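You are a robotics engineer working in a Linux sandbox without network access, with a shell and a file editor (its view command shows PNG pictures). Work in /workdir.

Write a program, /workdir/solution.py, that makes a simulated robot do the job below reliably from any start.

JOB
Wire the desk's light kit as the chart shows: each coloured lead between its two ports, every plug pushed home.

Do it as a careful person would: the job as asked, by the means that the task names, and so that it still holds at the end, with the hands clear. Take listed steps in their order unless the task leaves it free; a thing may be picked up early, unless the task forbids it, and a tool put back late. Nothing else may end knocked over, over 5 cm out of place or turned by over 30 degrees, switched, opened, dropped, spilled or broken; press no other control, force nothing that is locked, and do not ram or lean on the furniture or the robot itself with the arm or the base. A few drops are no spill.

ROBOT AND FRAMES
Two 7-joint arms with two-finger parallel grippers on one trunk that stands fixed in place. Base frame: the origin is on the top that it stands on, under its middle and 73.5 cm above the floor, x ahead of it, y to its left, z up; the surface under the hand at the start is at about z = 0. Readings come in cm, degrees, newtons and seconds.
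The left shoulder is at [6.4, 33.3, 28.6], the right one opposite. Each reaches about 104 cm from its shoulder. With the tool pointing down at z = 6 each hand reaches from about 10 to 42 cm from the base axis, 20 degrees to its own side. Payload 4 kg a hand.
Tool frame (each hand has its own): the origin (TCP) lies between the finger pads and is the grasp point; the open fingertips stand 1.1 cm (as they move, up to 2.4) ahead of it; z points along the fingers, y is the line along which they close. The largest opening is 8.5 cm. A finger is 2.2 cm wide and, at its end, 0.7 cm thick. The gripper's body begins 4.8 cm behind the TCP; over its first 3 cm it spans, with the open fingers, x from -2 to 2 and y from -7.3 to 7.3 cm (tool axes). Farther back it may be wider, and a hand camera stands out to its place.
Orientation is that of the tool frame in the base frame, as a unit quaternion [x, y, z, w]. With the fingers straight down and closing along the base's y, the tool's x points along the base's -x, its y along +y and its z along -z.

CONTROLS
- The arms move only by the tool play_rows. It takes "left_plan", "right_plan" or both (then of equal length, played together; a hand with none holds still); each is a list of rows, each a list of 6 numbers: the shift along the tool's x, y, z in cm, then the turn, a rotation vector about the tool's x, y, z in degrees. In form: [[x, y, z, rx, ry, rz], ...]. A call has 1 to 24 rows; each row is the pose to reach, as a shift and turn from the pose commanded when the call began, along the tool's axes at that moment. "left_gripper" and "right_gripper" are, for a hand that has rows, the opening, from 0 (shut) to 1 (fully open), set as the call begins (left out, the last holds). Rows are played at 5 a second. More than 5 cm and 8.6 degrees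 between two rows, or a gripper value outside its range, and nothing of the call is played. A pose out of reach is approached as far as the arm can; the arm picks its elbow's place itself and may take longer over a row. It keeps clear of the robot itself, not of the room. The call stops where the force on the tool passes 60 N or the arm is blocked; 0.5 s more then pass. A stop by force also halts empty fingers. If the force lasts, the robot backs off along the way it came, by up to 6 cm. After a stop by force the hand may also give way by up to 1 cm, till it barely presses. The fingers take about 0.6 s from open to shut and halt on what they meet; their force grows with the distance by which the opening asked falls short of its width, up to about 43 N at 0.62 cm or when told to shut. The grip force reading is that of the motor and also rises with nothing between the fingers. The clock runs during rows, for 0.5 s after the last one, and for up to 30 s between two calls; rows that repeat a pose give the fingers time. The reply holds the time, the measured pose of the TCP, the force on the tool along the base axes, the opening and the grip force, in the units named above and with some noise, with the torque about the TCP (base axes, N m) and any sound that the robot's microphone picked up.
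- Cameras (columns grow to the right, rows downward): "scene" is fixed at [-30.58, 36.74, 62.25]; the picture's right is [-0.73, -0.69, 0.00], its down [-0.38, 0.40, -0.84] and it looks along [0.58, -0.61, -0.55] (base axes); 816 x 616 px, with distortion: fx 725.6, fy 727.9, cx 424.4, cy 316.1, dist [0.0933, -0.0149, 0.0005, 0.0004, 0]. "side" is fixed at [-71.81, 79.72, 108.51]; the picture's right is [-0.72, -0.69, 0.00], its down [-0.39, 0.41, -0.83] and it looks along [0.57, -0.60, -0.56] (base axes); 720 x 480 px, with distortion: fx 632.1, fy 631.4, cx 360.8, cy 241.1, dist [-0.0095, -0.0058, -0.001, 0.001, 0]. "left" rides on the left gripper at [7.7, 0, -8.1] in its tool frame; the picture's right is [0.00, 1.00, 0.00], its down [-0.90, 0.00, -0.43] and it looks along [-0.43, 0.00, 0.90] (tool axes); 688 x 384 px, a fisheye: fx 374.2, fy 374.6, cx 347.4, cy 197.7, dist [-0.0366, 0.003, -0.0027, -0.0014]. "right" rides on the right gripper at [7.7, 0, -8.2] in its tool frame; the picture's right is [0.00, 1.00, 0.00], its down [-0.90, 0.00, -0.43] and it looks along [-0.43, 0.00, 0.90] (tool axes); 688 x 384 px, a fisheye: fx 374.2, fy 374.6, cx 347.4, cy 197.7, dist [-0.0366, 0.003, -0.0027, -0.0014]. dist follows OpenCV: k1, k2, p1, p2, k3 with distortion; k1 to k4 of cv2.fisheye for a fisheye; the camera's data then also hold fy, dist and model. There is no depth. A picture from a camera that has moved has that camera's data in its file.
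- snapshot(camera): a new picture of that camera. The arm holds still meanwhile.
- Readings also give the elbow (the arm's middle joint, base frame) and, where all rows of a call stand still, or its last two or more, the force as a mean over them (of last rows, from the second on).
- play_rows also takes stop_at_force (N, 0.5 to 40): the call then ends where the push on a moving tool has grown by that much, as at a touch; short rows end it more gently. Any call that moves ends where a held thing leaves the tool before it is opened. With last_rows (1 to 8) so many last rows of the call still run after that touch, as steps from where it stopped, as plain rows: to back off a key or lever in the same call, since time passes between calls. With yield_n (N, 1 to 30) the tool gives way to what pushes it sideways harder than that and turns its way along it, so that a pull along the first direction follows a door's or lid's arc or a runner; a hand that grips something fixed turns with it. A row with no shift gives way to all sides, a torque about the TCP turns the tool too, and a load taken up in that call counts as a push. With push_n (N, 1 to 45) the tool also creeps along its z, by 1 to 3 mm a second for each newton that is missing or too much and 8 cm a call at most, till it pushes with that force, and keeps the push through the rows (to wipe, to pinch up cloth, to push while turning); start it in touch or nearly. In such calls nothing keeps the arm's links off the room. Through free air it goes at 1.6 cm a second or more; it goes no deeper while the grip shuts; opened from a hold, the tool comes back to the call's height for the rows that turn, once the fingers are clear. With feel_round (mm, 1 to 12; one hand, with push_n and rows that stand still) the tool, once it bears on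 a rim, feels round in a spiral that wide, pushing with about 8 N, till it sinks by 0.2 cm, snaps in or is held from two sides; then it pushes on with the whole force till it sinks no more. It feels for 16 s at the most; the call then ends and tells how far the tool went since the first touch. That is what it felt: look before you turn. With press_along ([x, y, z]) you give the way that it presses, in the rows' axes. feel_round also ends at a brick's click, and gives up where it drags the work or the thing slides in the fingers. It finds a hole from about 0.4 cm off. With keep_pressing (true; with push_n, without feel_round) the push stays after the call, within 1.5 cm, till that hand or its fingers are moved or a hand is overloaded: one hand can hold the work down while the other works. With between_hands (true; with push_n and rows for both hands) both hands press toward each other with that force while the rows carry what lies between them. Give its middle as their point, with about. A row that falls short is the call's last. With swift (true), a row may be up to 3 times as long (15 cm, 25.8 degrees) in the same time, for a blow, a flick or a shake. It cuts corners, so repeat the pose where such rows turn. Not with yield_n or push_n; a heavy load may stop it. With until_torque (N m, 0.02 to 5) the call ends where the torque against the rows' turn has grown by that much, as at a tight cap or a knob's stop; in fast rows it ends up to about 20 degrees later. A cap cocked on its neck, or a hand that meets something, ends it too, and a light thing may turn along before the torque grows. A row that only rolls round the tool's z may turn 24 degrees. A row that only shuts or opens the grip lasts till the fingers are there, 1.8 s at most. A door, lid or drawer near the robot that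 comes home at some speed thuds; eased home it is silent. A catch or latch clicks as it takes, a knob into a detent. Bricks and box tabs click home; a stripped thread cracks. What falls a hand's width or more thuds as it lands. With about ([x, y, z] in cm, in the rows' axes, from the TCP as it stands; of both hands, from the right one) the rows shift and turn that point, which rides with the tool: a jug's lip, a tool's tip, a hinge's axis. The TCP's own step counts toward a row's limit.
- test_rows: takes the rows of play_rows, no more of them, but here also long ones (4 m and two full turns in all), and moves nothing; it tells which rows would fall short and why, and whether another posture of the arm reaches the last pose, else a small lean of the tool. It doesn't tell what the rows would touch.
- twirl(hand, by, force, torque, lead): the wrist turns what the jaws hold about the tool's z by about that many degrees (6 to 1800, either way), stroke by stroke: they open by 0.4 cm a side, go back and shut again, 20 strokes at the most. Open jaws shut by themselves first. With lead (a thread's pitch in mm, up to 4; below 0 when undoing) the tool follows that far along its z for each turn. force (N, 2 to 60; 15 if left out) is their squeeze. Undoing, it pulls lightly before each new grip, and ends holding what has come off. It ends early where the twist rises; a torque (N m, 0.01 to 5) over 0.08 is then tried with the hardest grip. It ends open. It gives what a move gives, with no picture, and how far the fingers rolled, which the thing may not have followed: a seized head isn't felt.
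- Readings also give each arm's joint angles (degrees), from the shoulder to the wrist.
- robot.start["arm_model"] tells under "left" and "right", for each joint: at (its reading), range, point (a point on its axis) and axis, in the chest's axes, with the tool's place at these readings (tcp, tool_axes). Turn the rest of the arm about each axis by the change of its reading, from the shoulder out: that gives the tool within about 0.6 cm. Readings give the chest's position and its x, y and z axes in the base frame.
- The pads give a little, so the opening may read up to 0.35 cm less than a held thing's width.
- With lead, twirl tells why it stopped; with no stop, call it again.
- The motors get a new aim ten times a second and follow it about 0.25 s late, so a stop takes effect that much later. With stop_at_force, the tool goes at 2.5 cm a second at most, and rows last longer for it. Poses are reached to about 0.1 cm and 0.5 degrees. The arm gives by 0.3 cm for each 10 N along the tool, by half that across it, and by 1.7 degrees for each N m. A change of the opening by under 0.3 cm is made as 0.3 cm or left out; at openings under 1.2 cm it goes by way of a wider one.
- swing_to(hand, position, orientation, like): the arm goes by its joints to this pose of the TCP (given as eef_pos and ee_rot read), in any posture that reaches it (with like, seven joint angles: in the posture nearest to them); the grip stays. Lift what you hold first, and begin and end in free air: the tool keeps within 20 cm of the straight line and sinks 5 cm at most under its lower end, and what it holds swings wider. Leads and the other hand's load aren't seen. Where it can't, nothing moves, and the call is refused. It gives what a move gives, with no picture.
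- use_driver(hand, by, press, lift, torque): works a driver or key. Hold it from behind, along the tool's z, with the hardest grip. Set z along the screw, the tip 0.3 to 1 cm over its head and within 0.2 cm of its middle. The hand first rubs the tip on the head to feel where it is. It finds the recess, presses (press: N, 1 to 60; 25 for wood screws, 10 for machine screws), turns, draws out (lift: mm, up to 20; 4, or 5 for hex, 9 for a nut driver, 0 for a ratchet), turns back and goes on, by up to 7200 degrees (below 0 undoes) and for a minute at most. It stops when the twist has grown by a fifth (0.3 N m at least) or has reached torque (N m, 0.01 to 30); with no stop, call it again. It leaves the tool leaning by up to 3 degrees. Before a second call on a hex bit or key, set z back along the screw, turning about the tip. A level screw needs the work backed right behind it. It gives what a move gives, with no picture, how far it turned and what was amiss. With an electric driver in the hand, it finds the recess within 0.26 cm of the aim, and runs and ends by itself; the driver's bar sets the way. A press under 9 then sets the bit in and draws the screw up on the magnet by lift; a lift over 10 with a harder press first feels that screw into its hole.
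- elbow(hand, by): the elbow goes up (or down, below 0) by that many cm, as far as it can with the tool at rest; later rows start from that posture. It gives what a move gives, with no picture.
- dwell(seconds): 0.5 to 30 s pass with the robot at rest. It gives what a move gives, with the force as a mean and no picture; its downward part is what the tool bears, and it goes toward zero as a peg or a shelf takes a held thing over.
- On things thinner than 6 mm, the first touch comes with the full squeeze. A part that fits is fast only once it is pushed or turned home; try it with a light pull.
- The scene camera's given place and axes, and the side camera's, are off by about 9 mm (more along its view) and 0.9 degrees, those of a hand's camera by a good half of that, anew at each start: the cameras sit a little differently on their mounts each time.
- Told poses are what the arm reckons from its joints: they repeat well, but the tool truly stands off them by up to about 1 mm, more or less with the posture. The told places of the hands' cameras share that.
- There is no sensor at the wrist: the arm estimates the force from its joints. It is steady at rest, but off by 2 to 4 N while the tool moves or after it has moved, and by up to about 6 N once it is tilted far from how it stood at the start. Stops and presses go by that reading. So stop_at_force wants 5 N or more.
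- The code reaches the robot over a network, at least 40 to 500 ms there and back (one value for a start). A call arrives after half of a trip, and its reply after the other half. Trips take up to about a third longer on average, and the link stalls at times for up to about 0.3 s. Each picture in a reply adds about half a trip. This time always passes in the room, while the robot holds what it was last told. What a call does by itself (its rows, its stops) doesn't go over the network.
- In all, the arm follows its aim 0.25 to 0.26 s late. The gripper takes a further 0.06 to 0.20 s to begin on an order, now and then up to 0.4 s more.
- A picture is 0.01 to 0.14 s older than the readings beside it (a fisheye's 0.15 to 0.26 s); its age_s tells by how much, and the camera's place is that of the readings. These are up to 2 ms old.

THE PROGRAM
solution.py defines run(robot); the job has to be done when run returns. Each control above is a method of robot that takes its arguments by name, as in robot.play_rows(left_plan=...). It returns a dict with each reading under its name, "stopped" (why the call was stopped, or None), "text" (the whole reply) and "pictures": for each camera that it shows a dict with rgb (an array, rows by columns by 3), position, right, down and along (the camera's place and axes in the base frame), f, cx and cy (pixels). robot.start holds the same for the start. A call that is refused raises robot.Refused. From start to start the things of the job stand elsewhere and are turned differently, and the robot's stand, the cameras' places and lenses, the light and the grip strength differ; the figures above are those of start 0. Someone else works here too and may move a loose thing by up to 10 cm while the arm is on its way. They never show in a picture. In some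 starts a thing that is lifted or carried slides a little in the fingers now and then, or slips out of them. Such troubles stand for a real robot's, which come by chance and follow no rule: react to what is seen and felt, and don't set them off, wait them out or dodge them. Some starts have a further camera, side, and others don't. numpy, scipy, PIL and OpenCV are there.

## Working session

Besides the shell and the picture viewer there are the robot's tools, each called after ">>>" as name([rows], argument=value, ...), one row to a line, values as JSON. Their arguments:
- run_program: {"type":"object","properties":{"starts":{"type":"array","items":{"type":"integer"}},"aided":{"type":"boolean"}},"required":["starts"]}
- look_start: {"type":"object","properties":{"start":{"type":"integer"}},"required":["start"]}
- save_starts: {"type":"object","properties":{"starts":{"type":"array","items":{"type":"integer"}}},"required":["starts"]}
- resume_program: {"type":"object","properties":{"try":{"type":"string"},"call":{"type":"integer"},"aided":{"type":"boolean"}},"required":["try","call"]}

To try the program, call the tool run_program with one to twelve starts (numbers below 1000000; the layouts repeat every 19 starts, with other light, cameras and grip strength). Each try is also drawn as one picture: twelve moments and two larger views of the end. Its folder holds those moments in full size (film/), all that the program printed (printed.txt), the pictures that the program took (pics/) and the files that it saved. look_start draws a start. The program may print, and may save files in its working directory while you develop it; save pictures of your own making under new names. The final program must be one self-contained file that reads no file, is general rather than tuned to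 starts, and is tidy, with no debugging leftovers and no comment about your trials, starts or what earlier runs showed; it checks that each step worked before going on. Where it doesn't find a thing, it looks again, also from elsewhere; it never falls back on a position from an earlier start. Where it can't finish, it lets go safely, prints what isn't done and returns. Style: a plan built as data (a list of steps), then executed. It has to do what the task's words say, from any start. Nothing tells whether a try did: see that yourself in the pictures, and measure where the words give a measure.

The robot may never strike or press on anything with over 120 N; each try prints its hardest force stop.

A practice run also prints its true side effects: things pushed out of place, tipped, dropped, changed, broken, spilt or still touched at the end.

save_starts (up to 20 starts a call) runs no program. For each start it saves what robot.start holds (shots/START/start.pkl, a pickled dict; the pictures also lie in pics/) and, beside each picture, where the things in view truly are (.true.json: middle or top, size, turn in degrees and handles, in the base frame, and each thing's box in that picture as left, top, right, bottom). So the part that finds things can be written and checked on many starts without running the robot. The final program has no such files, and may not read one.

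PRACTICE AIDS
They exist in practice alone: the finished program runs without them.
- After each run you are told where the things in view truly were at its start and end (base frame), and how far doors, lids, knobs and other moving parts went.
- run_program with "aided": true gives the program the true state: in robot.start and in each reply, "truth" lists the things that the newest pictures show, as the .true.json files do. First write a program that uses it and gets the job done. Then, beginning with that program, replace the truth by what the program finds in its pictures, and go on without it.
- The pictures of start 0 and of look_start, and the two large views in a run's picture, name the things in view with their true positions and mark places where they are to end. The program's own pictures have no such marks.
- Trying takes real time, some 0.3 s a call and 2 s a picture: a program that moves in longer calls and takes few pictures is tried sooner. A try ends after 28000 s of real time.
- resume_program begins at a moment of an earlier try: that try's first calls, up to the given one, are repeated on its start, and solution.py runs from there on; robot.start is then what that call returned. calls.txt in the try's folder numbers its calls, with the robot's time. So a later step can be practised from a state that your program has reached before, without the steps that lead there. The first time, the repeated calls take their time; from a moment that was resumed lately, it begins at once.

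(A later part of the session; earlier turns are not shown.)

View /tmp/s1.png

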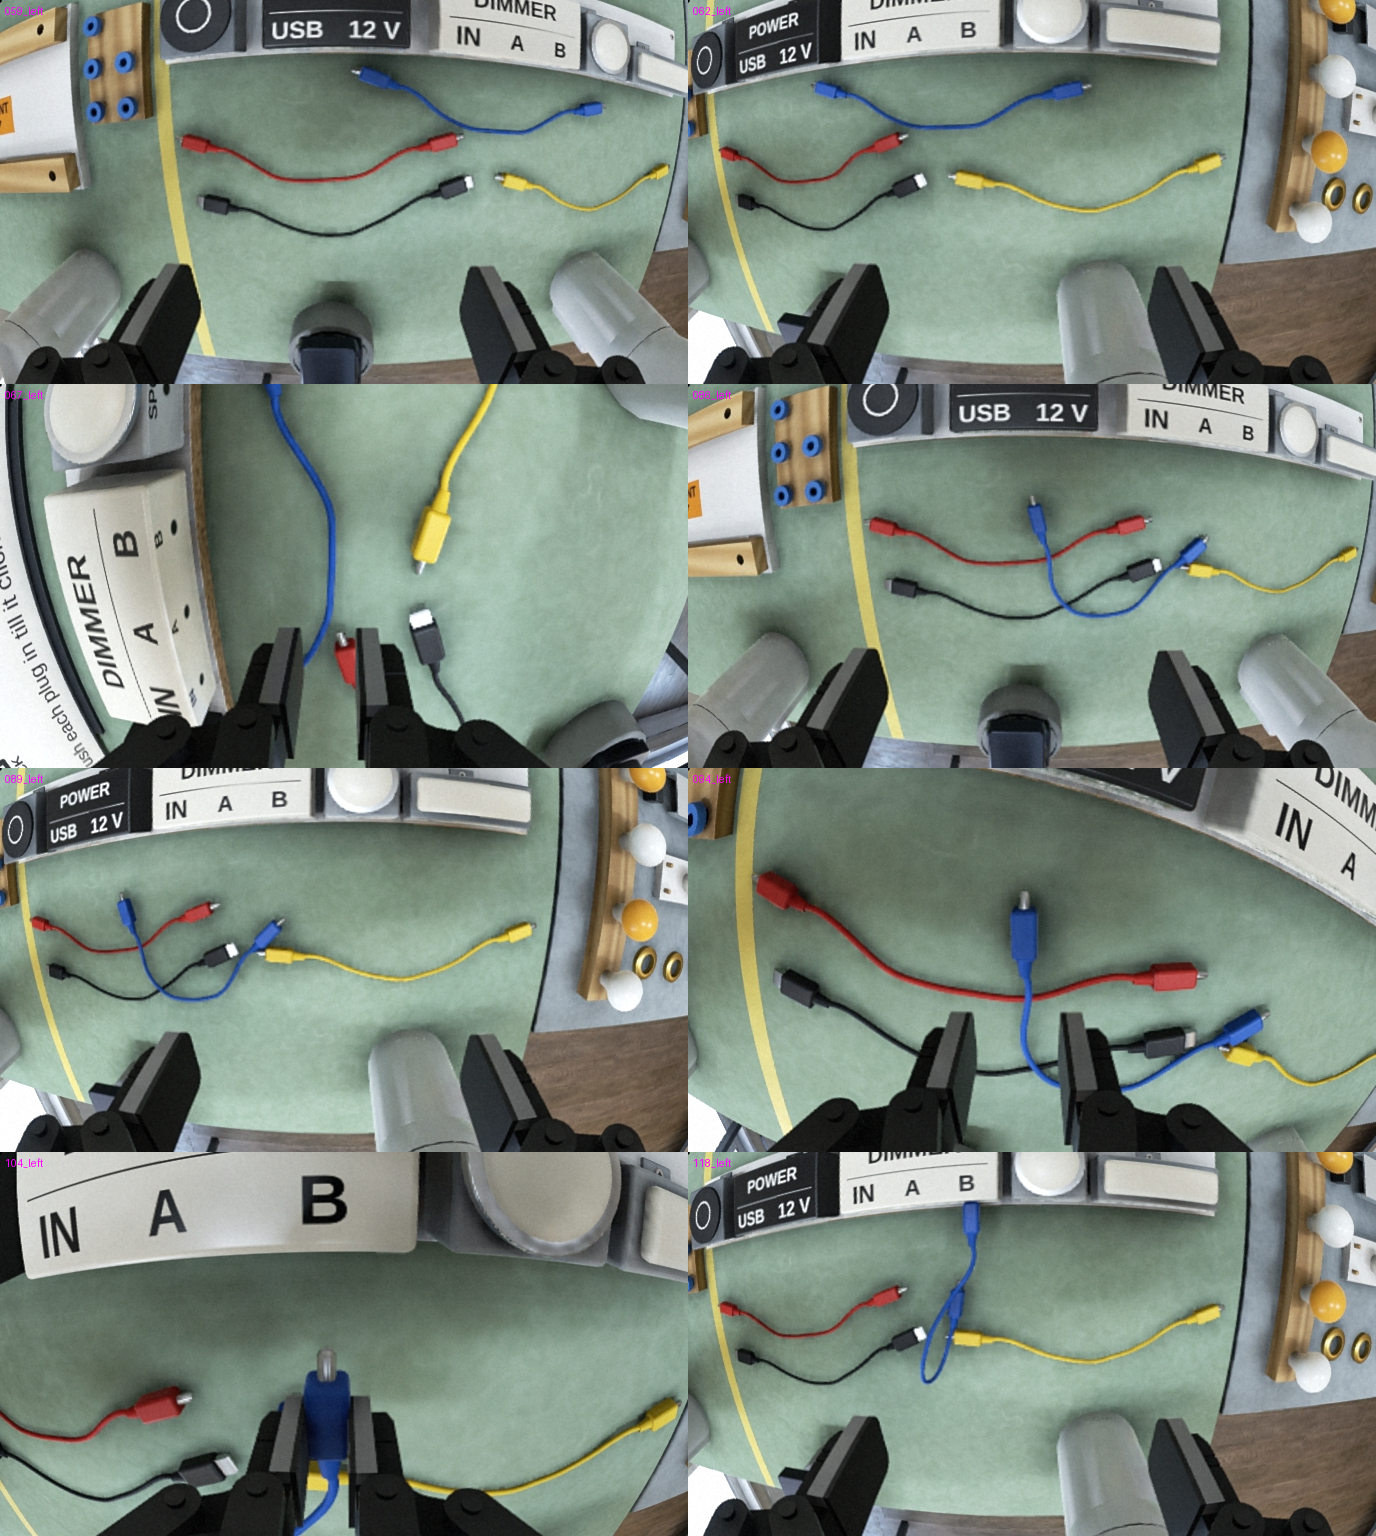

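View /tmp/s2.png

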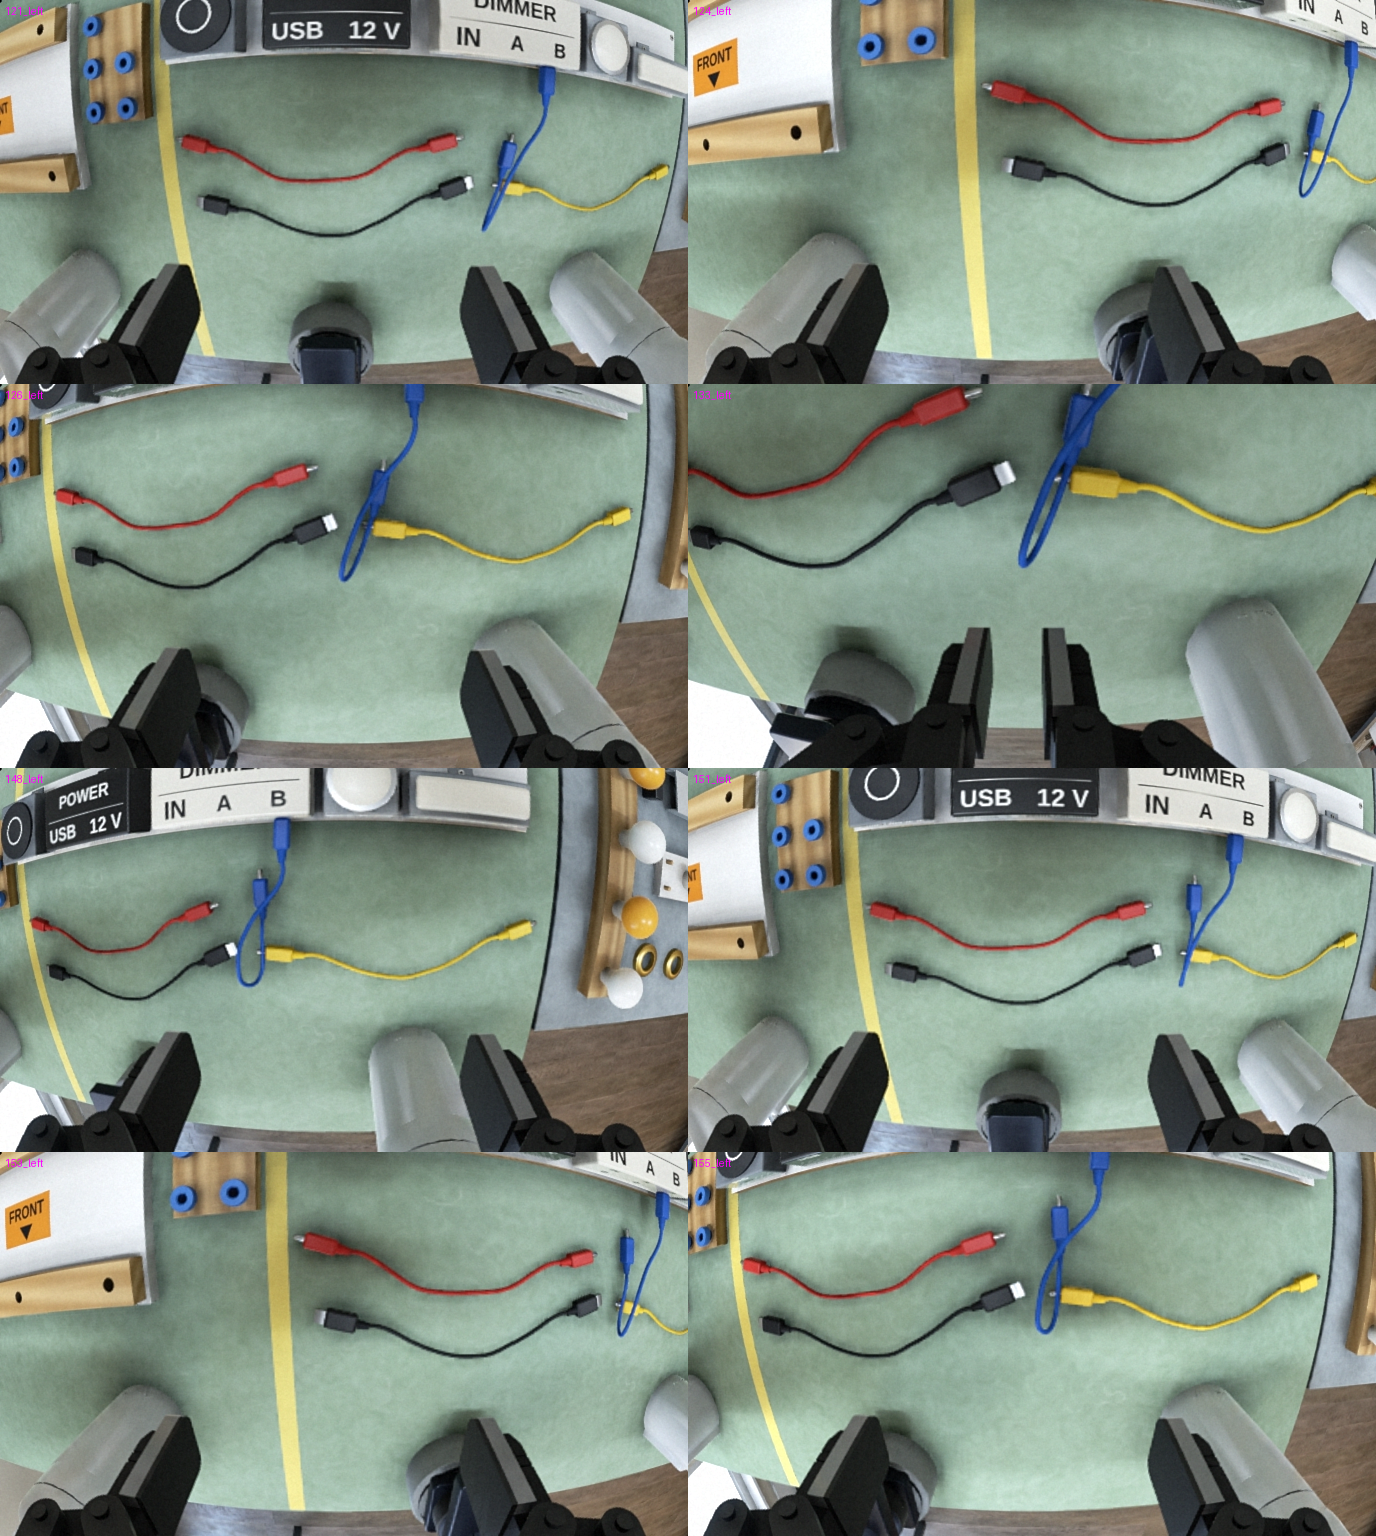

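```bash
cd /workdir && python - <<'E'
from PIL import Image, ImageDraw
d='runs/037_start608/pics/'
def sheet(names,out,cols=2):
    ims=[Image.open(d+n+'.png').convert('RGB') for n in names]
    w,h=ims[0].size
    rows=(len(ims)+cols-1)//cols
    S=Image.new('RGB',(w*cols,h*rows))
    for i,(im,n) in enumerate(zip(ims,names)):
        ImageDraw.Draw(im).text((5,5),n,fill=(255,0,255))
        S.paste(im,((i%cols)*w,(i//cols)*h))
    S.save(out)
sheet(['256_left','264_right','287_right','303_right','310_left','321_left','334_left','350_left'],'/tmp/s3.png')
sheet(['363_left','384_left','396_left','417_left','419_left','431_right','433_right','463_right'],'/tmp/s4.png')
E
cat src/f_leads.py
```

```text
# ---------------------------------------------------------------- plugs and cords

CORD_LENGTH = 21
SEATED = 1.48  # from a port's face to the middle of a plug that is home
TIP = 2.4  # from a plug's middle to the end of its metal tip, and to the end of its boot


def half_body(colour):
    """Half the length, width and height of a plug's body; the black lead has flat USB plugs."""
    return np.array([1.3, 0.85, 0.6] if colour == "black" else [1.4, 0.7, 0.7])


@cache
def plug_parts(colour):
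    """Corner points of a plug's body, boot and metal tip, and of the room in which its cord may leave."""
    def ring(x, radius):
        return [[x, radius * np.cos(a), radius * np.sin(a)] for a in np.arange(12) * np.pi / 6]

    if colour == "black":
        low, high, tip = [-1.33, -0.8, -0.6], [1.28, 0.8, 0.6], corners([1.2, -0.6, -0.22], [2.27, 0.6, 0.22])
    else:
        low, high, tip = [-1.37, -0.7, -0.68], [1.46, 0.7, 0.68], np.array(ring(1.46, 0.27) + ring(TIP, 0.27))
    core = corners(np.add(low, 0.28), np.subtract(high, 0.28))
    rounding = unit(np.indices((3, 3, 3)).reshape(3, -1).T - 1)
    return ((core[:, None] + 0.28 * rounding).reshape(-1, 3), np.array(ring(-1.35, 0.46) + ring(-TIP, 0.27)),
            tip, np.array(ring(-2.3, 0.5) + ring(-4.0, 1.2)))


@dataclass(eq=False)
class Plug:
    """A plug's middle and axes (x towards its tip), the port that it sits in, if any, and whether it is home there."""
    colour: str
    centre: np.ndarray
    axes: np.ndarray
    port: str = None
    quality: float = 1.0
    home: bool = False

    @property
    def yaw(self):
        return bearing_of(self.axes[:, 0])

    def world(self, points):
        return self.centre + np.asarray(points, float) @ self.axes.T

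    def moved(self, change):
        """The plug shifted along and turned about (degrees) its own axes."""
        return replace(self, centre=self.world(change[:3]),
                       axes=self.axes @ Rot.from_rotvec(change[3:], degrees=True).as_matrix())


def lying_plug(colour, point, yaw):
    return Plug(colour, np.array([point[0], point[1], half_body(colour)[2]]), turn(yaw))


def seated_plug(board, colour, port):
    return Plug(colour, board.port(port) - SEATED * board.axes[:, 0], board.axes, port)


@dataclass
class Lead:
    """A lead's two plugs (none if not found), its cord's points from the first one on, and how plainly each shows."""
    colour: str
    plugs: list = field(default_factory=list)
    cord: np.ndarray = field(default_factory=lambda: np.zeros((0, 3)))
    plain: np.ndarray = None

    def line(self, step):
        """Points at even steps from one plug's middle to the other's."""
        return resample(np.vstack([self.plugs[0].centre, self.cord, self.plugs[1].centre]), step)


def edge_shade(colour):
    """The shade in which cords and edges show best: thin or blurred black is dark rather than grey."""
    return "dark" if colour == "black" else colour


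def evidence(view, board, shade, points):
    """How much the points look like the shade, and how much that counts: not where other things cover them."""
    layers = np.dstack([view.shades[shade], view.shades["coloured"], view.open_sight])
    seen, coloured, open_sight = np.moveaxis(view.at(layers, points), 2, 0)
    weight = open_sight * np.clip(1 - coloured + seen, 0, 1)
    eye, ray = board.local(view.p), (points - view.p) @ board.axes
    for height, edge in ((0, -0.7), (1.8, -0.7), (6.1, -0.1)):
        crossing = eye + ray * (height - eye[2]) / np.minimum(ray[..., 2:], -1e-3)
        weight *= (crossing[..., 0] < edge) | (abs(crossing[..., 1] - 3) > 30)
    return seen, weight


class Patch:
    """A view's surroundings of a plug, on a plane that is square to the line of sight."""
    CELL, CELLS, FINER = 0.06, 132, 3

    def __init__(self, view, board, plug, shade):
        self.eye, self.range = view.p, np.linalg.norm(plug.centre - view.p)
        along = unit(plug.centre - view.p)
        right = unit(np.cross(view.R[:, 1], along))
        self.axes = np.array([right, np.cross(along, right), along]).T
        ticks = (np.arange(self.CELLS) - (self.CELLS - 1) / 2) * self.CELL
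        points = grid(plug.centre, self.axes[:, 1], ticks, right, ticks)
        self.seen, self.weight = evidence(view, board, shade, points)
        self.dark = view.at(view.shades["dark"], points)

    def draw(self, plug, parts):
        """What some of the plug's parts cover, numbered as in plug_parts."""
        size = self.CELLS * self.FINER
        image = np.zeros((size, size), np.float32)
        for part in parts:
            q = (plug.world(plug_parts(plug.colour)[part]) - self.eye) @ self.axes
            fill(image, q[:, :2] / q[:, 2:] * self.range * self.FINER / self.CELL + (size - 1) / 2, 1.0)
        image = cv2.resize(image, (self.CELLS,) * 2, interpolation=cv2.INTER_AREA)
        return cv2.GaussianBlur(image, (0, 0), 0.7 + self.range / 60)

    def outline(self, plug):
        """Where the plug's colour should show: a USB tip looks black too, a pin hides what is behind it."""
        if plug.colour == "black":
            return self.draw(plug, (0, 1, 2))
        pin_shows = (self.eye - plug.centre) @ plug.axes[:, 0] > 1.5
        return self.draw(plug, (0, 1)) * (1 - self.draw(plug, (2,)) if pin_shows else 1)

    def focus(self, plug):
        """The weights, narrowed to the plug and a rim round it."""
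        return self.weight * cv2.dilate(self.outline(plug), np.ones((19, 19))) * (1 - self.draw(plug, (3,)))


def fit_plug(views, board, plug, freedom, rounds=8, shade=None):
    """Moves the plug till its outline fits the views; freedom is the likely error of each of its six coordinates."""
    patches = [Patch(view, board, plug, shade or plug.colour) for view in views]
    patches = [patch for patch in patches if patch.focus(plug).sum() > 200]
    if not patches:
        return replace(plug, quality=0.0)
    free, change = np.flatnonzero(freedom), np.zeros(6)
    steps, stiffness = np.diag([0.06, 0.06, 0.08, 3, 3, 3])[free], np.diag(4.0 / np.array(freedom)[free] ** 2)
    for _ in range(rounds):
        normal, pull = stiffness.copy(), -stiffness @ change[free]
        for patch in patches:
            weight = patch.focus(plug.moved(change)).ravel() * min(1.0, (20 / patch.range) ** 2)
            miss = (patch.seen - patch.outline(plug.moved(change))).ravel()
            ahead, behind = (np.array([patch.outline(plug.moved(change + sign * step)).ravel() for step in steps])
                             for sign in (1, -1))
            slopes = (ahead - behind) / (2 * steps.sum(1))[:, None]
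            normal += slopes * weight @ slopes.T
            pull += slopes * weight @ miss
        step = np.linalg.solve(normal, pull)
        change[free] += 1.5 * step
        if np.all(abs(step) < 0.15 * steps.sum(1)):
            break
    plug = plug.moved(change)
    return replace(plug, quality=fit_quality(patches, plug))


def fit_quality(patches, plug):
    """How well the plug's outline agrees with the pictures, up to 1; less where it is mostly hidden."""
    wrong = area = dark = body = shown = 0.0
    for patch in patches:
        weight, outline = patch.focus(plug), patch.outline(plug)
        wrong, area = wrong + (weight * (patch.seen - outline) ** 2).sum(), area + (weight * outline).sum()
        weight = weight * patch.draw(plug, (0,))
        dark, body = dark + (weight * patch.dark).sum(), body + weight.sum()
        shown = max(shown, (patch.weight * outline).sum() / (outline.sum() + 1))
    quality = (1 - wrong / (area + 1)) * min(1.0, 0.4 + shown)
    return quality * (min(1.0, 4 * dark / (body + 1)) if plug.colour == "black" else 1)


def standing_out(views, board, colour, port):
    """The plug that fits the views best at a port, and how far it is from home. Blur makes yellow look longer."""
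    home, sliding = seated_plug(board, colour, port), [0.5, 0.05, 0, 0, 0, 1]
    plug, edges = (fit_plug(views, board, home, sliding, shade=shade) for shade in (colour, edge_shade(colour)))
    short = (home.centre - edges.centre) @ board.axes[:, 0] - 0.08 * (colour == "yellow")
    return replace(plug, centre=edges.centre), short


def may_be_propped(plug, leads):
    """Whether another lead crosses the plug or the stretch of cord next to it."""
    own = leads[plug.colour].line(0.4)
    near = own[np.linalg.norm(own - plug.centre, axis=1) < 11]
    return any(np.linalg.norm(near[:, None, :2] - lead.line(0.4)[:, :2], axis=2).min() < 1.8
               for lead in leads.values() if lead.plugs and lead.colour != plug.colour)


def tilted(views, board, plug):
    """The loose plug with one end raised, if the views agree that it lies so, as when its cord rests on another."""
    fit = fit_plug(views, board, plug, [0.4, 0.4, 0.5, 0, 15, 8], 14)
    pitch = np.degrees(np.arcsin(fit.axes[2, 0]))
    log('    tilt', round(pitch, 1), fit.centre - plug.centre, round(fit.quality, 2))
    if abs(pitch) < 5 or fit.quality < 0.8:
        return plug
    pitch -= np.sign(pitch) * max(0.0, 5 - (abs(pitch) - 5) / 3)
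    return replace(plug, centre=plug.centre + UP * 1.1 * abs(np.sin(np.radians(pitch))), axes=turn(plug.yaw, pitch))


@cache
def plug_template(colour, yaw, cell):
    """Weights that add up what a plug covers, seen from above, and take off a rim round it."""
    ticks = np.arange(-round(3.3 / cell), round(3.3 / cell) + 1) * cell
    x, y, _ = (grid(np.zeros(3), [1, 0, 0], ticks, [0, 1, 0], ticks) @ turn(yaw)).transpose(2, 0, 1)
    outside = np.minimum(np.maximum(abs(x) - 1.3, abs(y) - half_body(colour)[1]),
                         np.maximum(abs(x + 1.8) - 0.6, abs(y) - 0.33))
    if colour == "black":
        outside = np.minimum(outside, np.maximum(abs(x - 1.8) - 0.6, abs(y) - 0.6))
    inside, rim = outside < -0.03, (outside > 0.35) & (outside < 0.8) & (x > -TIP)
    return (inside / inside.sum() - rim / rim.sum()).astype(np.float32) / 2


def spot_plugs(views, board, colour, low, high, count):
    """Likely places of loose plugs between two corners of the table, the likeliest first."""
    cell, yaws = 0.15, range(-180, 180, 15)
    points = grid(0.8 * UP, [1, 0, 0], np.arange(low[0], high[0], cell), [0, 1, 0], np.arange(low[1], high[1], cell))
    seen, weight = np.array([evidence(view, board, colour, points) for view in views]).transpose(1, 0, 2, 3)
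    weight *= np.array([(np.linalg.norm(points - view.p, axis=2) / 40) ** -3 for view in views]) * 10
    signed = ((2 * seen - 1) * weight).sum(0) / (weight.sum(0) + 0.2)
    scores = np.array([cv2.filter2D(signed, -1, plug_template(colour, yaw, cell)) for yaw in yaws])
    found = []
    while len(found) < count and scores.max() > 0.45:
        k, i, j = np.unravel_index(np.argmax(scores), scores.shape)
        found.append(replace(lying_plug(colour, points[i, j], yaws[k]), quality=scores[k, i, j]))
        blank = np.arange(k - 7, k + 8) % len(yaws) if colour == "black" else slice(None)
        scores[blank, max(i - 13, 0):i + 14, max(j - 13, 0):j + 14] = 0
    return found


def follow_cord(views, board, plug, far_plug, bends, rises):
    """Follows the cord from the plug's boot in steps of 1 cm. Gives its points, how plainly each shows, and a mark."""
    shade = edge_shade(plug.colour)
    bends, rises = [a.ravel() for a in np.meshgrid(np.radians(np.union1d(bends, np.negative(bends))),
                                                   np.union1d(rises, np.negative(rises)))]
    paths, heading = plug.world([np.outer(np.linspace(TIP, -TIP, 7), [1, 0, 0])]), np.radians([plug.yaw + 180])
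    gain, plain = np.zeros(1), np.ones((1, 1))
    for left in range(CORD_LENGTH - 1, -1, -1):
        parent = np.repeat(np.arange(len(paths)), len(bends))
        bend, rise = np.tile(bends, len(paths)), np.tile(rises, len(paths))
        heading, start = heading[parent] + bend, paths[parent, -1]
        end = start + unit(np.c_[np.cos(heading), np.sin(heading), rise])
        end[:, 2] = np.maximum(end[:, 2], 0.22)
        probes = np.stack([(start + end) / 2, end], 1)
        seen, weight = np.array([evidence(view, board, shade, probes) for view in views]).transpose(1, 0, 2, 3)
        look = (((seen * weight).sum(0) + 0.1) / (weight.sum(0) + 0.2)).mean(1)
        look *= np.linalg.norm(paths[parent, :-1, :2] - end[:, None, :2], axis=2).min(1) > 0.85
        gain = gain[parent] + look - np.minimum(1.2 * bend ** 2, 0.6 * abs(bend)) \
            - 0.3 * abs(rise) * (end[:, 2] > 0.22) - 0.02 * end[:, 2]
        rank = gain.copy()
        if far_plug is not None:
            rank -= 1.5 * np.maximum(0, np.linalg.norm(end - far_plug.world([-TIP, 0, 0]), axis=1) - left - 0.7)
        order = np.argsort(-rank)[:3000]
        _, first = np.unique(np.round(np.c_[end * 4, heading * 5][order]) @ [1e9, 1e6, 1e3, 1], return_index=True)
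        keep = order[np.sort(first)[:150]]
        paths = np.concatenate([paths[parent[keep]], end[keep, None]], 1)
        heading, gain, plain = heading[keep], gain[keep], np.c_[plain[parent[keep]], look[keep]]
    return paths[0, -CORD_LENGTH - 1:], plain[0], gain[0] / CORD_LENGTH


def trace_cord(views, board, plug, far_plug=None):
    """Follows the cord as a smooth curve or, if it gets lost that way, with kinks and also from its other end."""
    points, plain, mark = follow_cord(views, board, plug, far_plug, (0, 8, 16, 24), (0, 0.2, 0.4))
    traces, kinks = [(points, plain, mark + 0.03)], ((0, 8, 18, 32, 50, 75, 105), (0, 0.35, 0.9))
    if (plain < 0.65).sum() > 2:
        traces.append(follow_cord(views, board, plug, far_plug, *kinks))
        if far_plug is not None:
            points, plain, mark = follow_cord(views, board, far_plug, plug, *kinks)
            if np.linalg.norm(points[-1] - plug.world([-TIP, 0, 0])) < 1.5:
                traces.append((points[::-1], plain[::-1], mark))
    return max(traces, key=lambda trace: trace[2])


def cord_offset(view, board, colour, point, across):
    """How far the cord lies to the side of a point. None if it is not close by."""
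    offsets = np.arange(-1.2, 1.21, 0.05)
    points = grid(point, across, offsets, unit(np.cross(across, UP)), np.linspace(-0.8, 0.8, 9))
    seen, weight = evidence(view, board, edge_shade(colour), points)
    profile = ndimage.gaussian_filter1d((seen * weight).sum(1) / (weight.sum(1) + 1), 3)
    k = np.argmax(profile - 0.15 * abs(offsets))
    return offsets[k] if profile[k] > 0.35 and abs(offsets[k]) < 0.9 else None


def find_lead(views, board, colour, seated):
    """Looks for the lead's loose plugs and its cord; seated lists its plugs that sit in their ports."""
    rated = []
    if len(seated) < 2:
        for guess in spot_plugs(views, board, colour, (-1, board.y - 48), (board.x + 3, board.y + 50), 8):
            if all(np.linalg.norm((guess.centre - plug.centre)[:2]) > 1.0 for plug in seated):
                plug = fit_plug(views, board, guess, [1, 1, 0, 0, 0, 20], 5)
                mark = trace_cord(views, board, plug)[2] if plug.quality > 0.72 else 0
                log('   cand', colour, plug.centre, round(plug.yaw), np.array([guess.quality, plug.quality, mark]))
                if mark > 0.48:
                    rated.append((plug.quality + mark / 2, plug))
    plugs = seated + [plug for rating, plug in sorted(rated, key=lambda pair: -pair[0]) if rating > 1.155]
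    if not plugs:
        return Lead(colour)
    for second in plugs[1:]:
        if 1.3 < np.linalg.norm(second.centre - plugs[0].centre) < CORD_LENGTH + 2 * TIP + 2:
            cord, plain, mark = trace_cord(views, board, plugs[0], second)
            if second.port or (mark > 0.53 and np.linalg.norm(cord[-1] - second.world([-TIP, 0, 0])) < 3):
                return Lead(colour, [plugs[0], second], cord, plain)
    # The second plug does not stand out by itself, so it is sought where the cord ends.
    cord, plain, _ = trace_cord(views, board, plugs[0])
    heading = unit((cord[-1] - cord[-3]) * [1, 1, 0])
    guess = lying_plug(colour, cord[-1] + (TIP + 0.5) * heading, bearing_of(heading))
    return Lead(colour, [plugs[0], fit_plug(views, board, guess, [0.7, 0.4, 0, 0, 0, 10])], cord, plain)


def interruption(views, line, k):
    """How much a cord's own colour is missing round this point of its line; near views count most.

    Brightness tells more than hue here, since hue bleeds across a thin black cord.
    """
    across = unit(np.cross(np.gradient(line, axis=0), UP))
    points, near = line + np.multiply.outer(np.linspace(-0.15, 0.15, 5), across), slice(max(k - 5, 0), k + 6)
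    total = 0.0
    for view in views:
        colours = cv2.cvtColor(view.at(view.rgb, points), cv2.COLOR_RGB2YCrCb) * [1, 0.3, 0.3]
        shown = view.at(view.open_sight, points)[2] > 0.99
        if shown[near].all():
            miss = np.linalg.norm(colours[:, near] - np.median(colours[2, shown], 0), axis=2).min(0)
            total += miss.max() * (35 / np.linalg.norm(line[k] - view.p)) ** 4
    return total


def lies_under(views, lead, other):
    """Whether the other lead covers this one's cord somewhere."""
    mine, theirs = lead.line(0.15), other.line(0.15)
    apart = np.linalg.norm(mine[:, None, :2] - theirs[None, :, :2], axis=2)
    i, j = np.unravel_index(np.argmin(apart), apart.shape)
    if apart[i, j] > 0.25 or abs(mine[i, 2] - theirs[j, 2]) > 1:
        return apart[i, j] <= 0.25 and mine[i, 2] < theirs[j, 2]
    return interruption(views, mine, i) > interruption(views, theirs, j)


def resample(line, step):
    """Points at even steps along a line of points."""
    length = np.r_[0, np.cumsum(np.linalg.norm(np.diff(line, axis=0), axis=1))]
    at = np.linspace(0, length[-1], int(length[-1] / step) + 2)
    return np.stack([np.interp(at, length, column) for column in line.T], 1)
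```

View /tmp/s3.png

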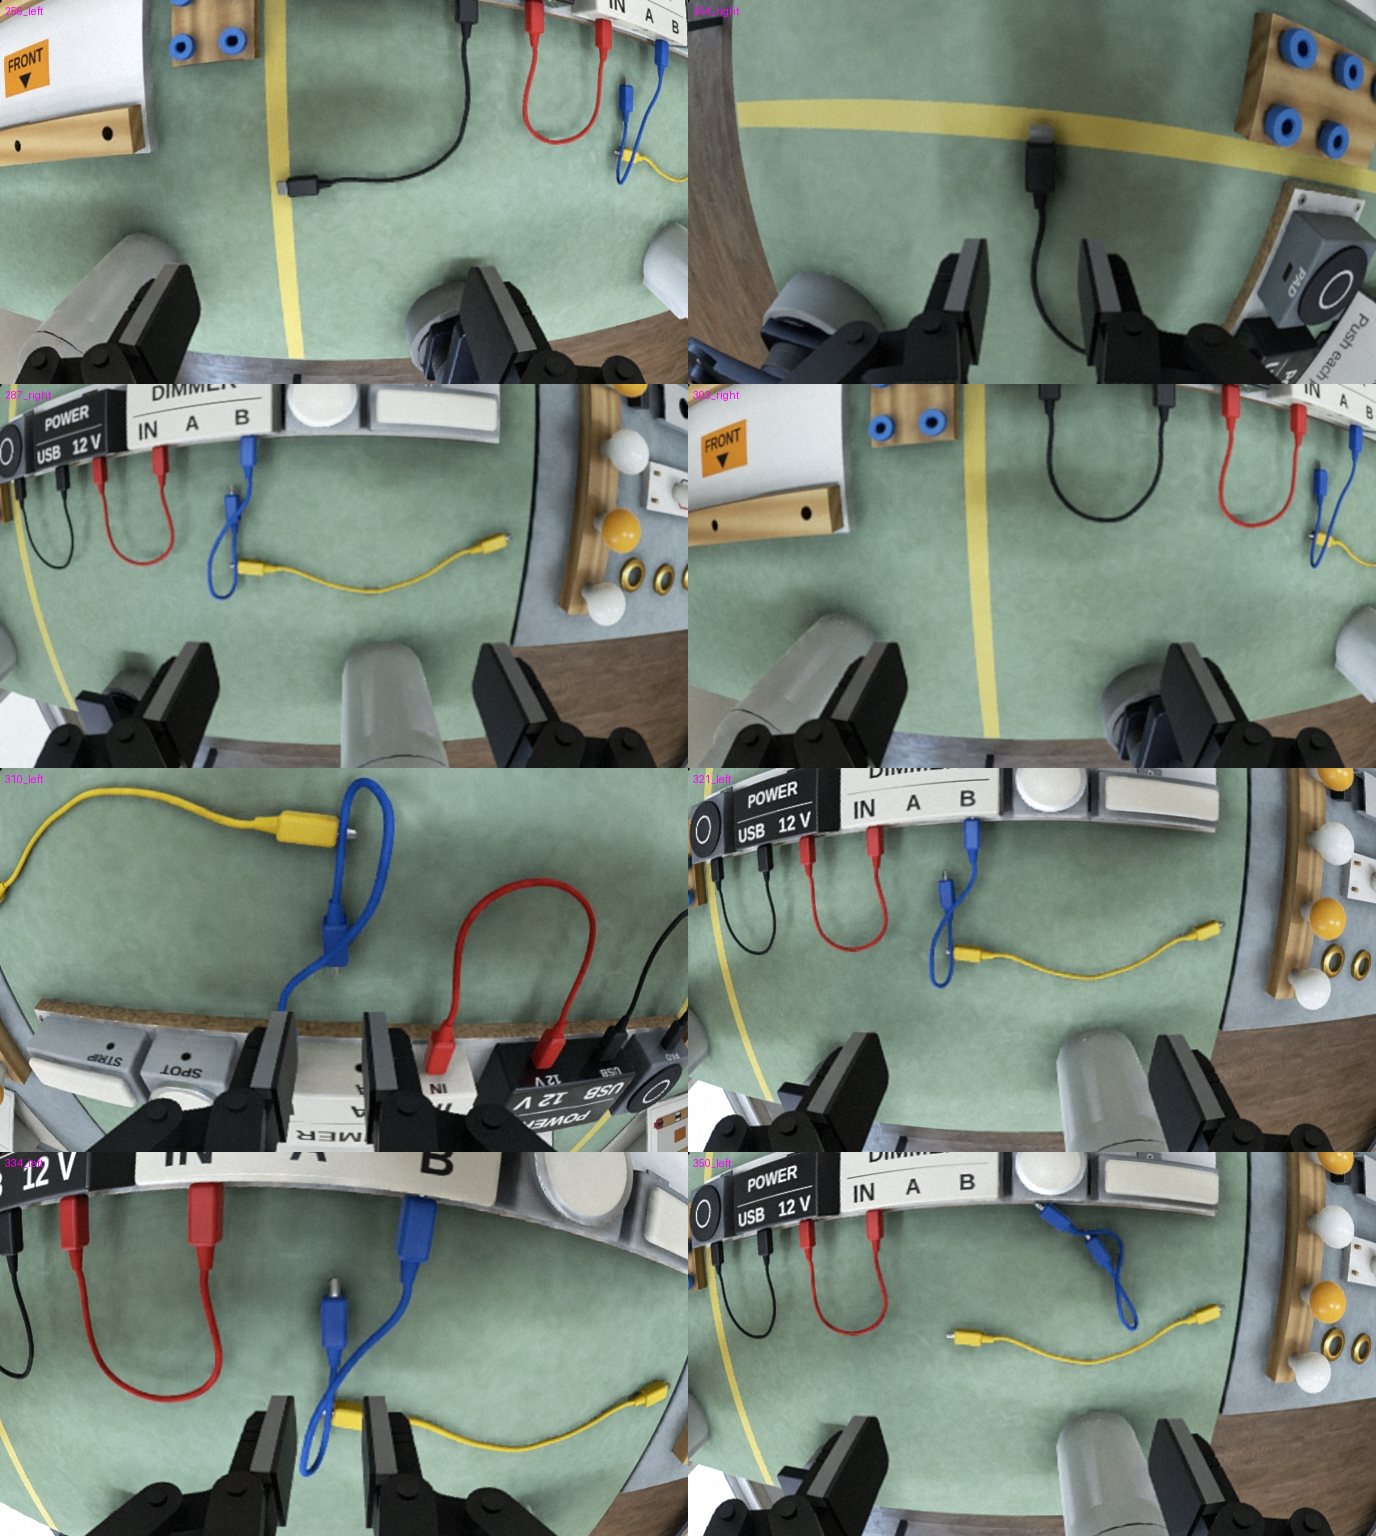

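View /tmp/s4.png

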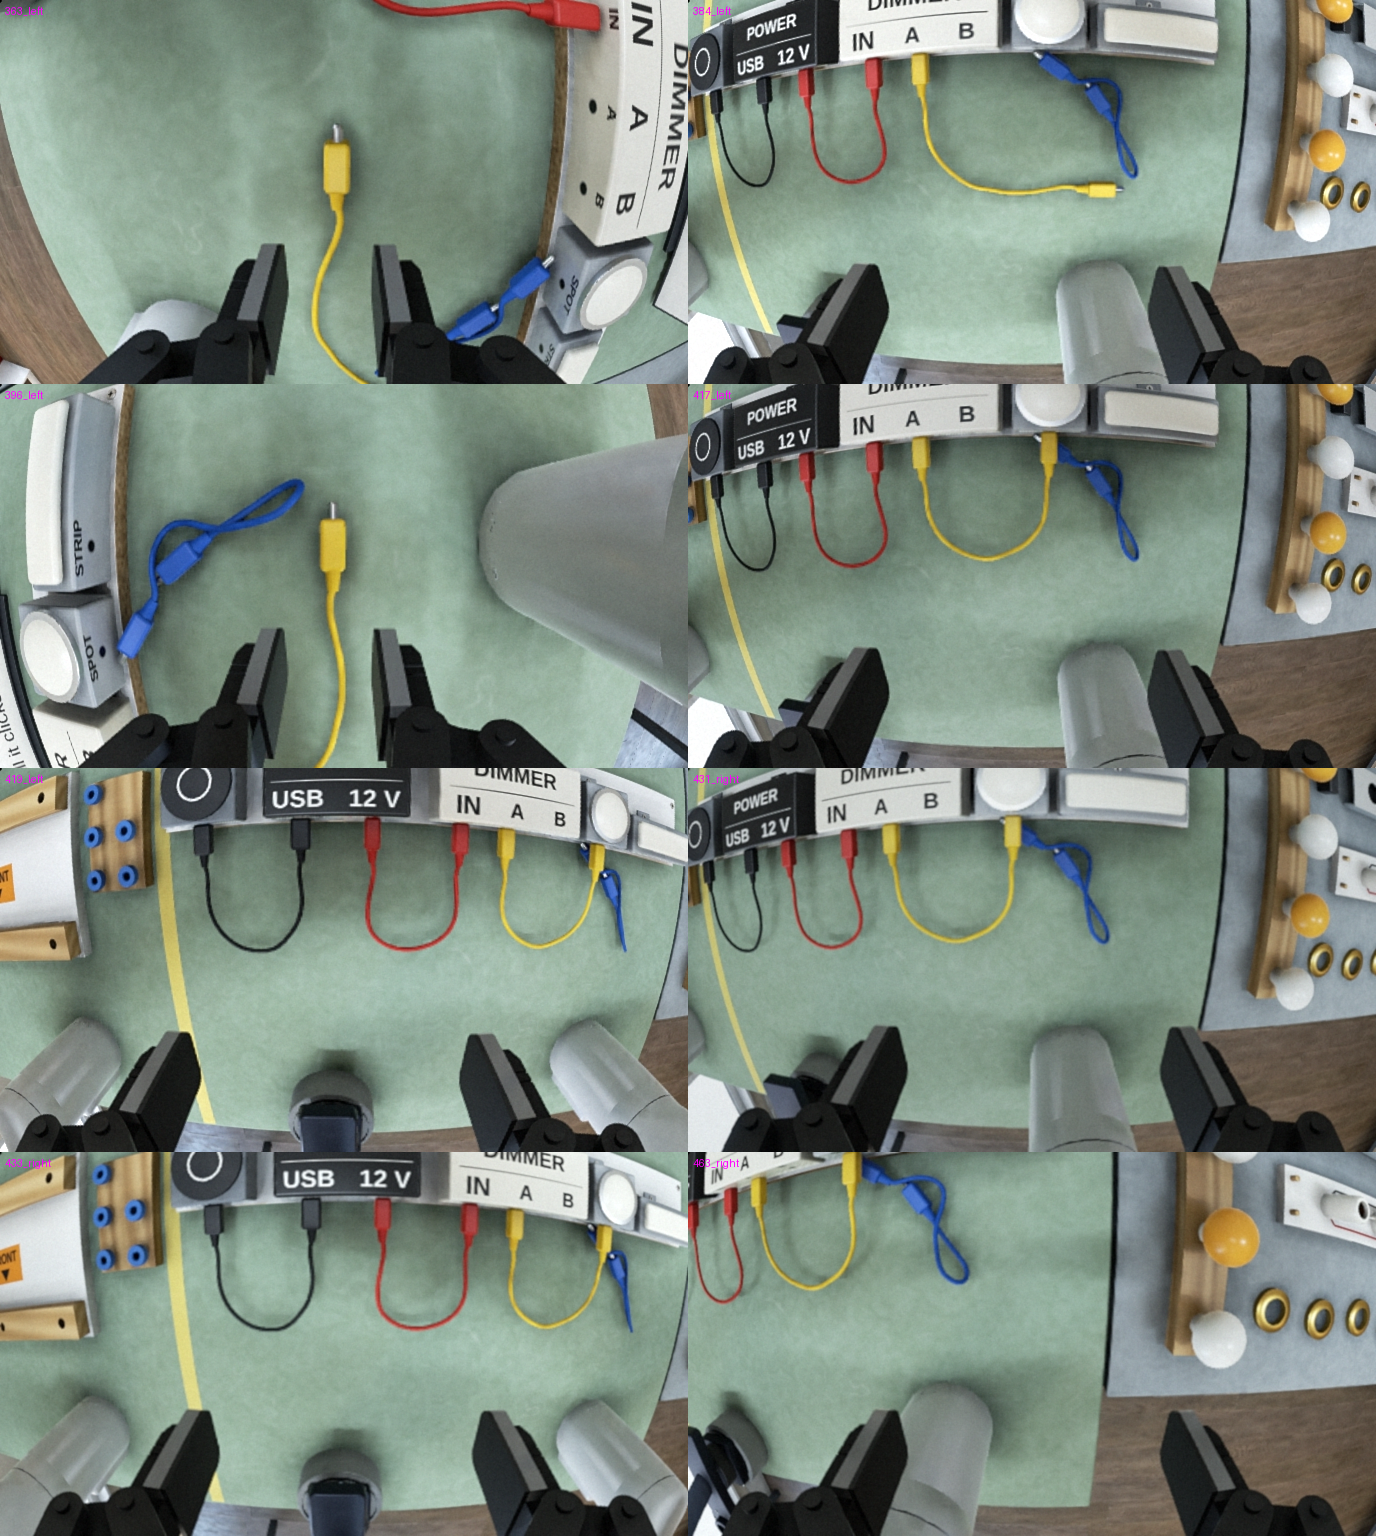

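```bash
cd /workdir && cat dev.py t16.py sm.py build.py src/y_dev.py patchlib.py; ls; ls runs | wc -l
```

```text
import pickle,sys,os,glob,time
def log(*a): print(*a)
def dump(*a,**k): pass
for f in sorted(glob.glob('/workdir/src/[a-w]_*.py')): exec(compile(open(f).read(),f,'exec'))
np.set_printoptions(suppress=True,precision=2,linewidth=220)
def shots(run):
    d=f'/workdir/runs/{run}/'
    if os.path.exists(d+'shots.pkl'): return pickle.load(open(d+'shots.pkl','rb'))
    S=[];f=open(d+'shots.stream','rb')
    while True:
        try: s=pickle.load(f)
        except Exception: return S
        s['pic']['rgb']=cv2.imdecode(s['pic']['rgb'],1);S.append(s)
def mk(s,m=None): return View(s['pic'],s['pose'],s['width'],s.get('mount',np.zeros(6)) if m is None else m,s.get('mat',np.array([[160,182,160.]])))
def u8(a): return np.clip(a,0,255).astype(np.uint8)
def tile(ims,cols,name='v/a.png'):
    ims=[u8(i) if i.ndim==3 else np.dstack([u8(i)]*3) for i in ims]
    h=max(i.shape[0] for i in ims);w=max(i.shape[1] for i in ims)
    ims=[np.pad(i,((0,h-i.shape[0]+2),(0,w-i.shape[1]+2),(0,0))) for i in ims]
    while len(ims)%cols: ims.append(ims[0]*0)
    cv2.imwrite('/workdir/'+name,np.vstack([np.hstack(ims[k:k+cols]) for k in range(0,len(ims),cols)])[:,:,::-1])
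def things(t): return t['things'] if isinstance(t,dict) else (t or [])
def overlay(v,leads,sc=1):
    im=cv2.resize(u8(v.rgb),None,fx=sc,fy=sc,interpolation=cv2.INTER_CUBIC)
    def P(p): return (v.pixels(p)+.5)*sc-.5
    for L in leads:
        for p in L.plugs:
            for part in plug_parts(p.colour)[:3]:
                cv2.polylines(im,[cv2.convexHull(np.round(P(p.world(part))*16).astype(np.int32))],True,(255,0,255),1,cv2.LINE_AA,4)
        for q in (P(L.cord) if len(L.cord) else []): cv2.circle(im,tuple(np.round(q*16).astype(int).tolist()),24,(255,255,255),-1,cv2.LINE_AA,4)
    return im
from dev import *
import dev
class Rb: start=pickle.load(open('shots/0/start.pkl','rb'))
def replay(run,idx,quiet=True):
    S=shots(run);J=Job(Rb);J.calibrated=J.hands
    for h in J.hands: h.board=Board(*[s for s in S[:max(idx)+1] if s['side']==h.side and s['board']][-1]['board'])
    for h in J.hands:
        if h.side==S[idx[0]]['side']: J.hand=h;h.joints=S[idx[-1]]['q']
        else: h.joints=h.rest_joints
    V=[mk(S[k]) for k in idx];l=dev.log
    import re
    txt=open(f'runs/{run}/log.txt').read();txt=txt[txt.index(f'SHOT {idx[-1]} '):];txt=txt[:txt.index('  under')]
    J.clicks=Counter(m[0] for m in re.findall(r'port ([A-Z0-9 ]+?) (-?\d+\.\d+) (\S+) True',txt))
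    if quiet: dev.log=lambda *a:0
    J.seated=J.plugged(V);J.leads={c:find_lead(V,J.hand.board,c,[p for p in J.seated if p.colour==c]) for c in WIRING};dev.log=l
    f={c:L for c,L in J.leads.items() if L.plugs}
    J.under={c:{o for o in f if o!=c and lies_under(V,f[c],f[o])} for c in f}
    return J,V,S
if __name__=='__main__':
    run=sys.argv[1];idx=list(map(int,sys.argv[2].split(',')))
    J,V,S=replay(run,idx,len(sys.argv)<4);t=time.time()
    w=Planner(J.hands,J.hand,J.leads,J.under,Counter(),[]).choose();print(time.time()-t,J.under)
    for c in w[:3]: print('->',c.plug.colour,c.port,c.hand.side,c.grasp[0],c.grasp[1][:,2],c.goal[0],c.cord_point,round(c.cost,1),c.opening,c.roll,c.posture.round())
    ims=[]
    for v in V:
        im=overlay(v,J.leads.values(),2)
        if w:
            for (p,R),col in((w[0].grasp,(0,255,0)),(w[0].goal,(0,255,255))):
                for sg in(1,-1):
                    q=p+np.array([[-1.1,sg*w[0].opening/2,2.4],[1.1,sg*w[0].opening/2,2.4]])@R.T
                    cv2.polylines(im,[np.round(v.pixels(q)*2).astype(np.int32)],False,col,2)
        ims.append(im)
    tile(ims,1)
import sys,re,glob
for d in sorted(glob.glob(f'/workdir/runs/{sys.argv[1]}*')):
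    L=open(d+'/log.txt').read().splitlines();print('==',d.split('/')[-1]);cur=''
    for l in L:
        t=l.strip()
        if t.startswith('adjust'): print('  ',re.sub(r'np.int64|array|[() ]+',' ',t[t.index('] 0.')+1:]).replace('  ',' '))
        elif t.startswith('CARRY'):
            if cur: print(cur)
            m=re.match(r'CARRY (\w+) (.*?) (left|right) (\[.*?\]) (\S+) grasp (\[.*?\]) (\[.*?\]) (\w+) goal (\[.*?\]) (None|\[.*?\]) (\S+) (\S+) (\S+)',t).groups()
            f=lambda s:','.join('%.0f'%float(x) for x in s.strip('[]').split()[:2])
            z=abs(float(m[6].strip('[]').split()[2]))
            cur=f" {m[0][:3]} {m[1] if m[1]!='None' else 'SHIFT'+('' if m[9]=='None' else ' cord '+f(m[9]))+'>'+f(m[8])} {m[2][0]} {f(m[3])},{m[4]} {m[7][0]}{'' if z>.999 else '~'} o{m[11]}"+(f' r{m[12]}' if float(m[12]) else '')
        elif t.startswith('aim ['):
            v=[float(x) for x in re.findall(r'-?\d+\.?\d*',t)]
            if max(abs(v[0]),abs(v[1]))>.3 or v[4]<.88 or abs(v[3])>3: cur+=f' |aim {v[0]},{v[1]},{v[3]} q{v[4]}'
        elif t.startswith('tilt'):
            v=[float(x) for x in re.findall(r'-?\d+\.?\d*',t)]
            if abs(v[0])>=4: cur+=f' |tilt {v[0]} q{v[-1]}'
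        elif t.startswith('test'): cur+=' |REFUSED'
        elif t.startswith('aim cord'): cur+=' |c'+t[8:14]
        elif t.startswith('held'):
            v=[float(x) for x in re.findall(r'-?\d+\.?\d*',t)]
            if abs(v[0])>.2 or abs(v[2])>.12 or abs(v[4])>2.5 or v[6]<.85: cur+=f' |held x{v[0]} z{v[2]} p{v[4]} q{v[6]}'
        elif t.startswith(('touch','felt','pushed')):
            v=[float(x) for x in re.findall(r'-?\d+\.?\d*',t)];cur+=f' |{t[0]}{v[0]}'+(f'({v[2]},{v[3]})' if t[0]!='t' and max(abs(v[2]),abs(v[3]))>.14 else '')+(' NOCLICK' if 'False' in t else '')
        elif t.startswith('FAULT'): cur+=' **'+t[6:t.find(']')+1 or None]
        elif t.startswith(('SETBACK','Traceback')): cur+=' !!'+t[8:]
    print(cur)
import glob,sys,re
final=len(sys.argv)>1
s=''.join(open(f).read() for f in sorted(glob.glob('/workdir/src/[a-w]_*.py')))
if final:
    s=''.join(l for l in s.splitlines(True) if not re.match(r'\s*(log|dump)\(',l))
else: s+=open('/workdir/src/y_dev.py').read()
compile(s,'solution.py','exec')
open('/workdir/solution.py','w').write(s)
print(len(s.splitlines()),'lines')


import pickle, time, os, traceback
LOG = open("log.txt", "w")
SHOTS = []
np.set_printoptions(suppress=True, precision=2, linewidth=220)
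def log(*a): print(*a, file=LOG, flush=True)
def dump(hand, reply):
    import inspect
    tag = inspect.stack()[2].function
    pic = dict(reply["pictures"][hand.side]); pic["rgb"] = cv2.imencode(".png", pic["rgb"])[1]
    T = reply.get("truth"); T = T["things"] if isinstance(T, dict) else T
    s = dict(tag=tag, side=hand.side, pic=pic, pose=hand.pose, width=hand.width, truth=T, q=hand.joints, mount=hand.mount, mat=np.tile(np.median(hand.mat_colours, 0), (3000, 1)).astype(np.float16) if len(hand.mat_colours) else hand.mat_colours,
             board=hand.board and (hand.board.x, hand.board.y, hand.board.yaw))
    with open("shots.stream", "ab") as f: pickle.dump(s, f)
    SHOTS.append(0)
    log("    SHOT", len(SHOTS) - 1, tag, [(t["name"][:3], t["centre"], round((t["yaw"] + 270) % 360 - 180), t["tilt"]) for t in T or [] if "plug" in t["name"]] if tag not in ("view_ports", "seek_board") else "")
_run = run
def run(robot):
    try: _run(robot)
    except BaseException:
        log(traceback.format_exc()); raise
def sub(f,*pairs):
    p='/workdir/src/'+f; s=open(p).read()
    for a,b in zip(pairs[::2],pairs[1::2]):
        assert s.count(a)==1,(f,a,s.count(a))
        s=s.replace(a,b)
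    open(p,'w').write(s)
ba0.py
build.py
camlib.py
cross.pkl
cross_0.pkl
cross_1.pkl
dev.py
empty_0.pkl
empty_1.pkl
faults.py
faults2.py
faults3.py
held_0.pkl
held_1.pkl
kin.py
lay.py
laydraw.py
lg.sh
log.txt
mo.py
mont.py
mv.py
old
partners.pkl
patchlib.py
pics
pr.py
probe_tail.py
runs
seated.pkl
seated_0.pkl
seated_1.pkl
seated_r.pkl
sh.py
shifts.pkl
shots
shuffle.py
sm.py
solution.py
src
start0
sv.py
t1.py
t10.py
t11.py
t12.py
t13.py
t14.py
t15.py
t16.py
t17.py
t18.py
t19.py
t2.py
t20.py
t21.py
t22.py
t23.py
t24.py
t25.py
t26.py
t27.py
t28.py
t29.py
t3.py
t30.py
t31.py
t32.py
t33.py
t34.py
t35.py
t36.py
t37.py
t38.py
t39.py
t4.py
t40.py
t41.py
t42.py
t43.py
t44.py
t45.py
t46.py
t47.py
t48.py
t49.py
t5.py
t50.py
t51.py
t52.py
t53.py
t54.py
t55.py
t56.py
t57.py
t58.py
t59.py
t6.py
t60.py
t61.py
t62.py
t63.py
t64.py
t65.py
t66.py
t67.py
t68.py
t69.py
t7.py
t8.py
t9.py
tidy1.py
tidy2.py
tidy3.py
tiltres_0.pkl
tiltres_1.pkl
unused.py
v
261
```

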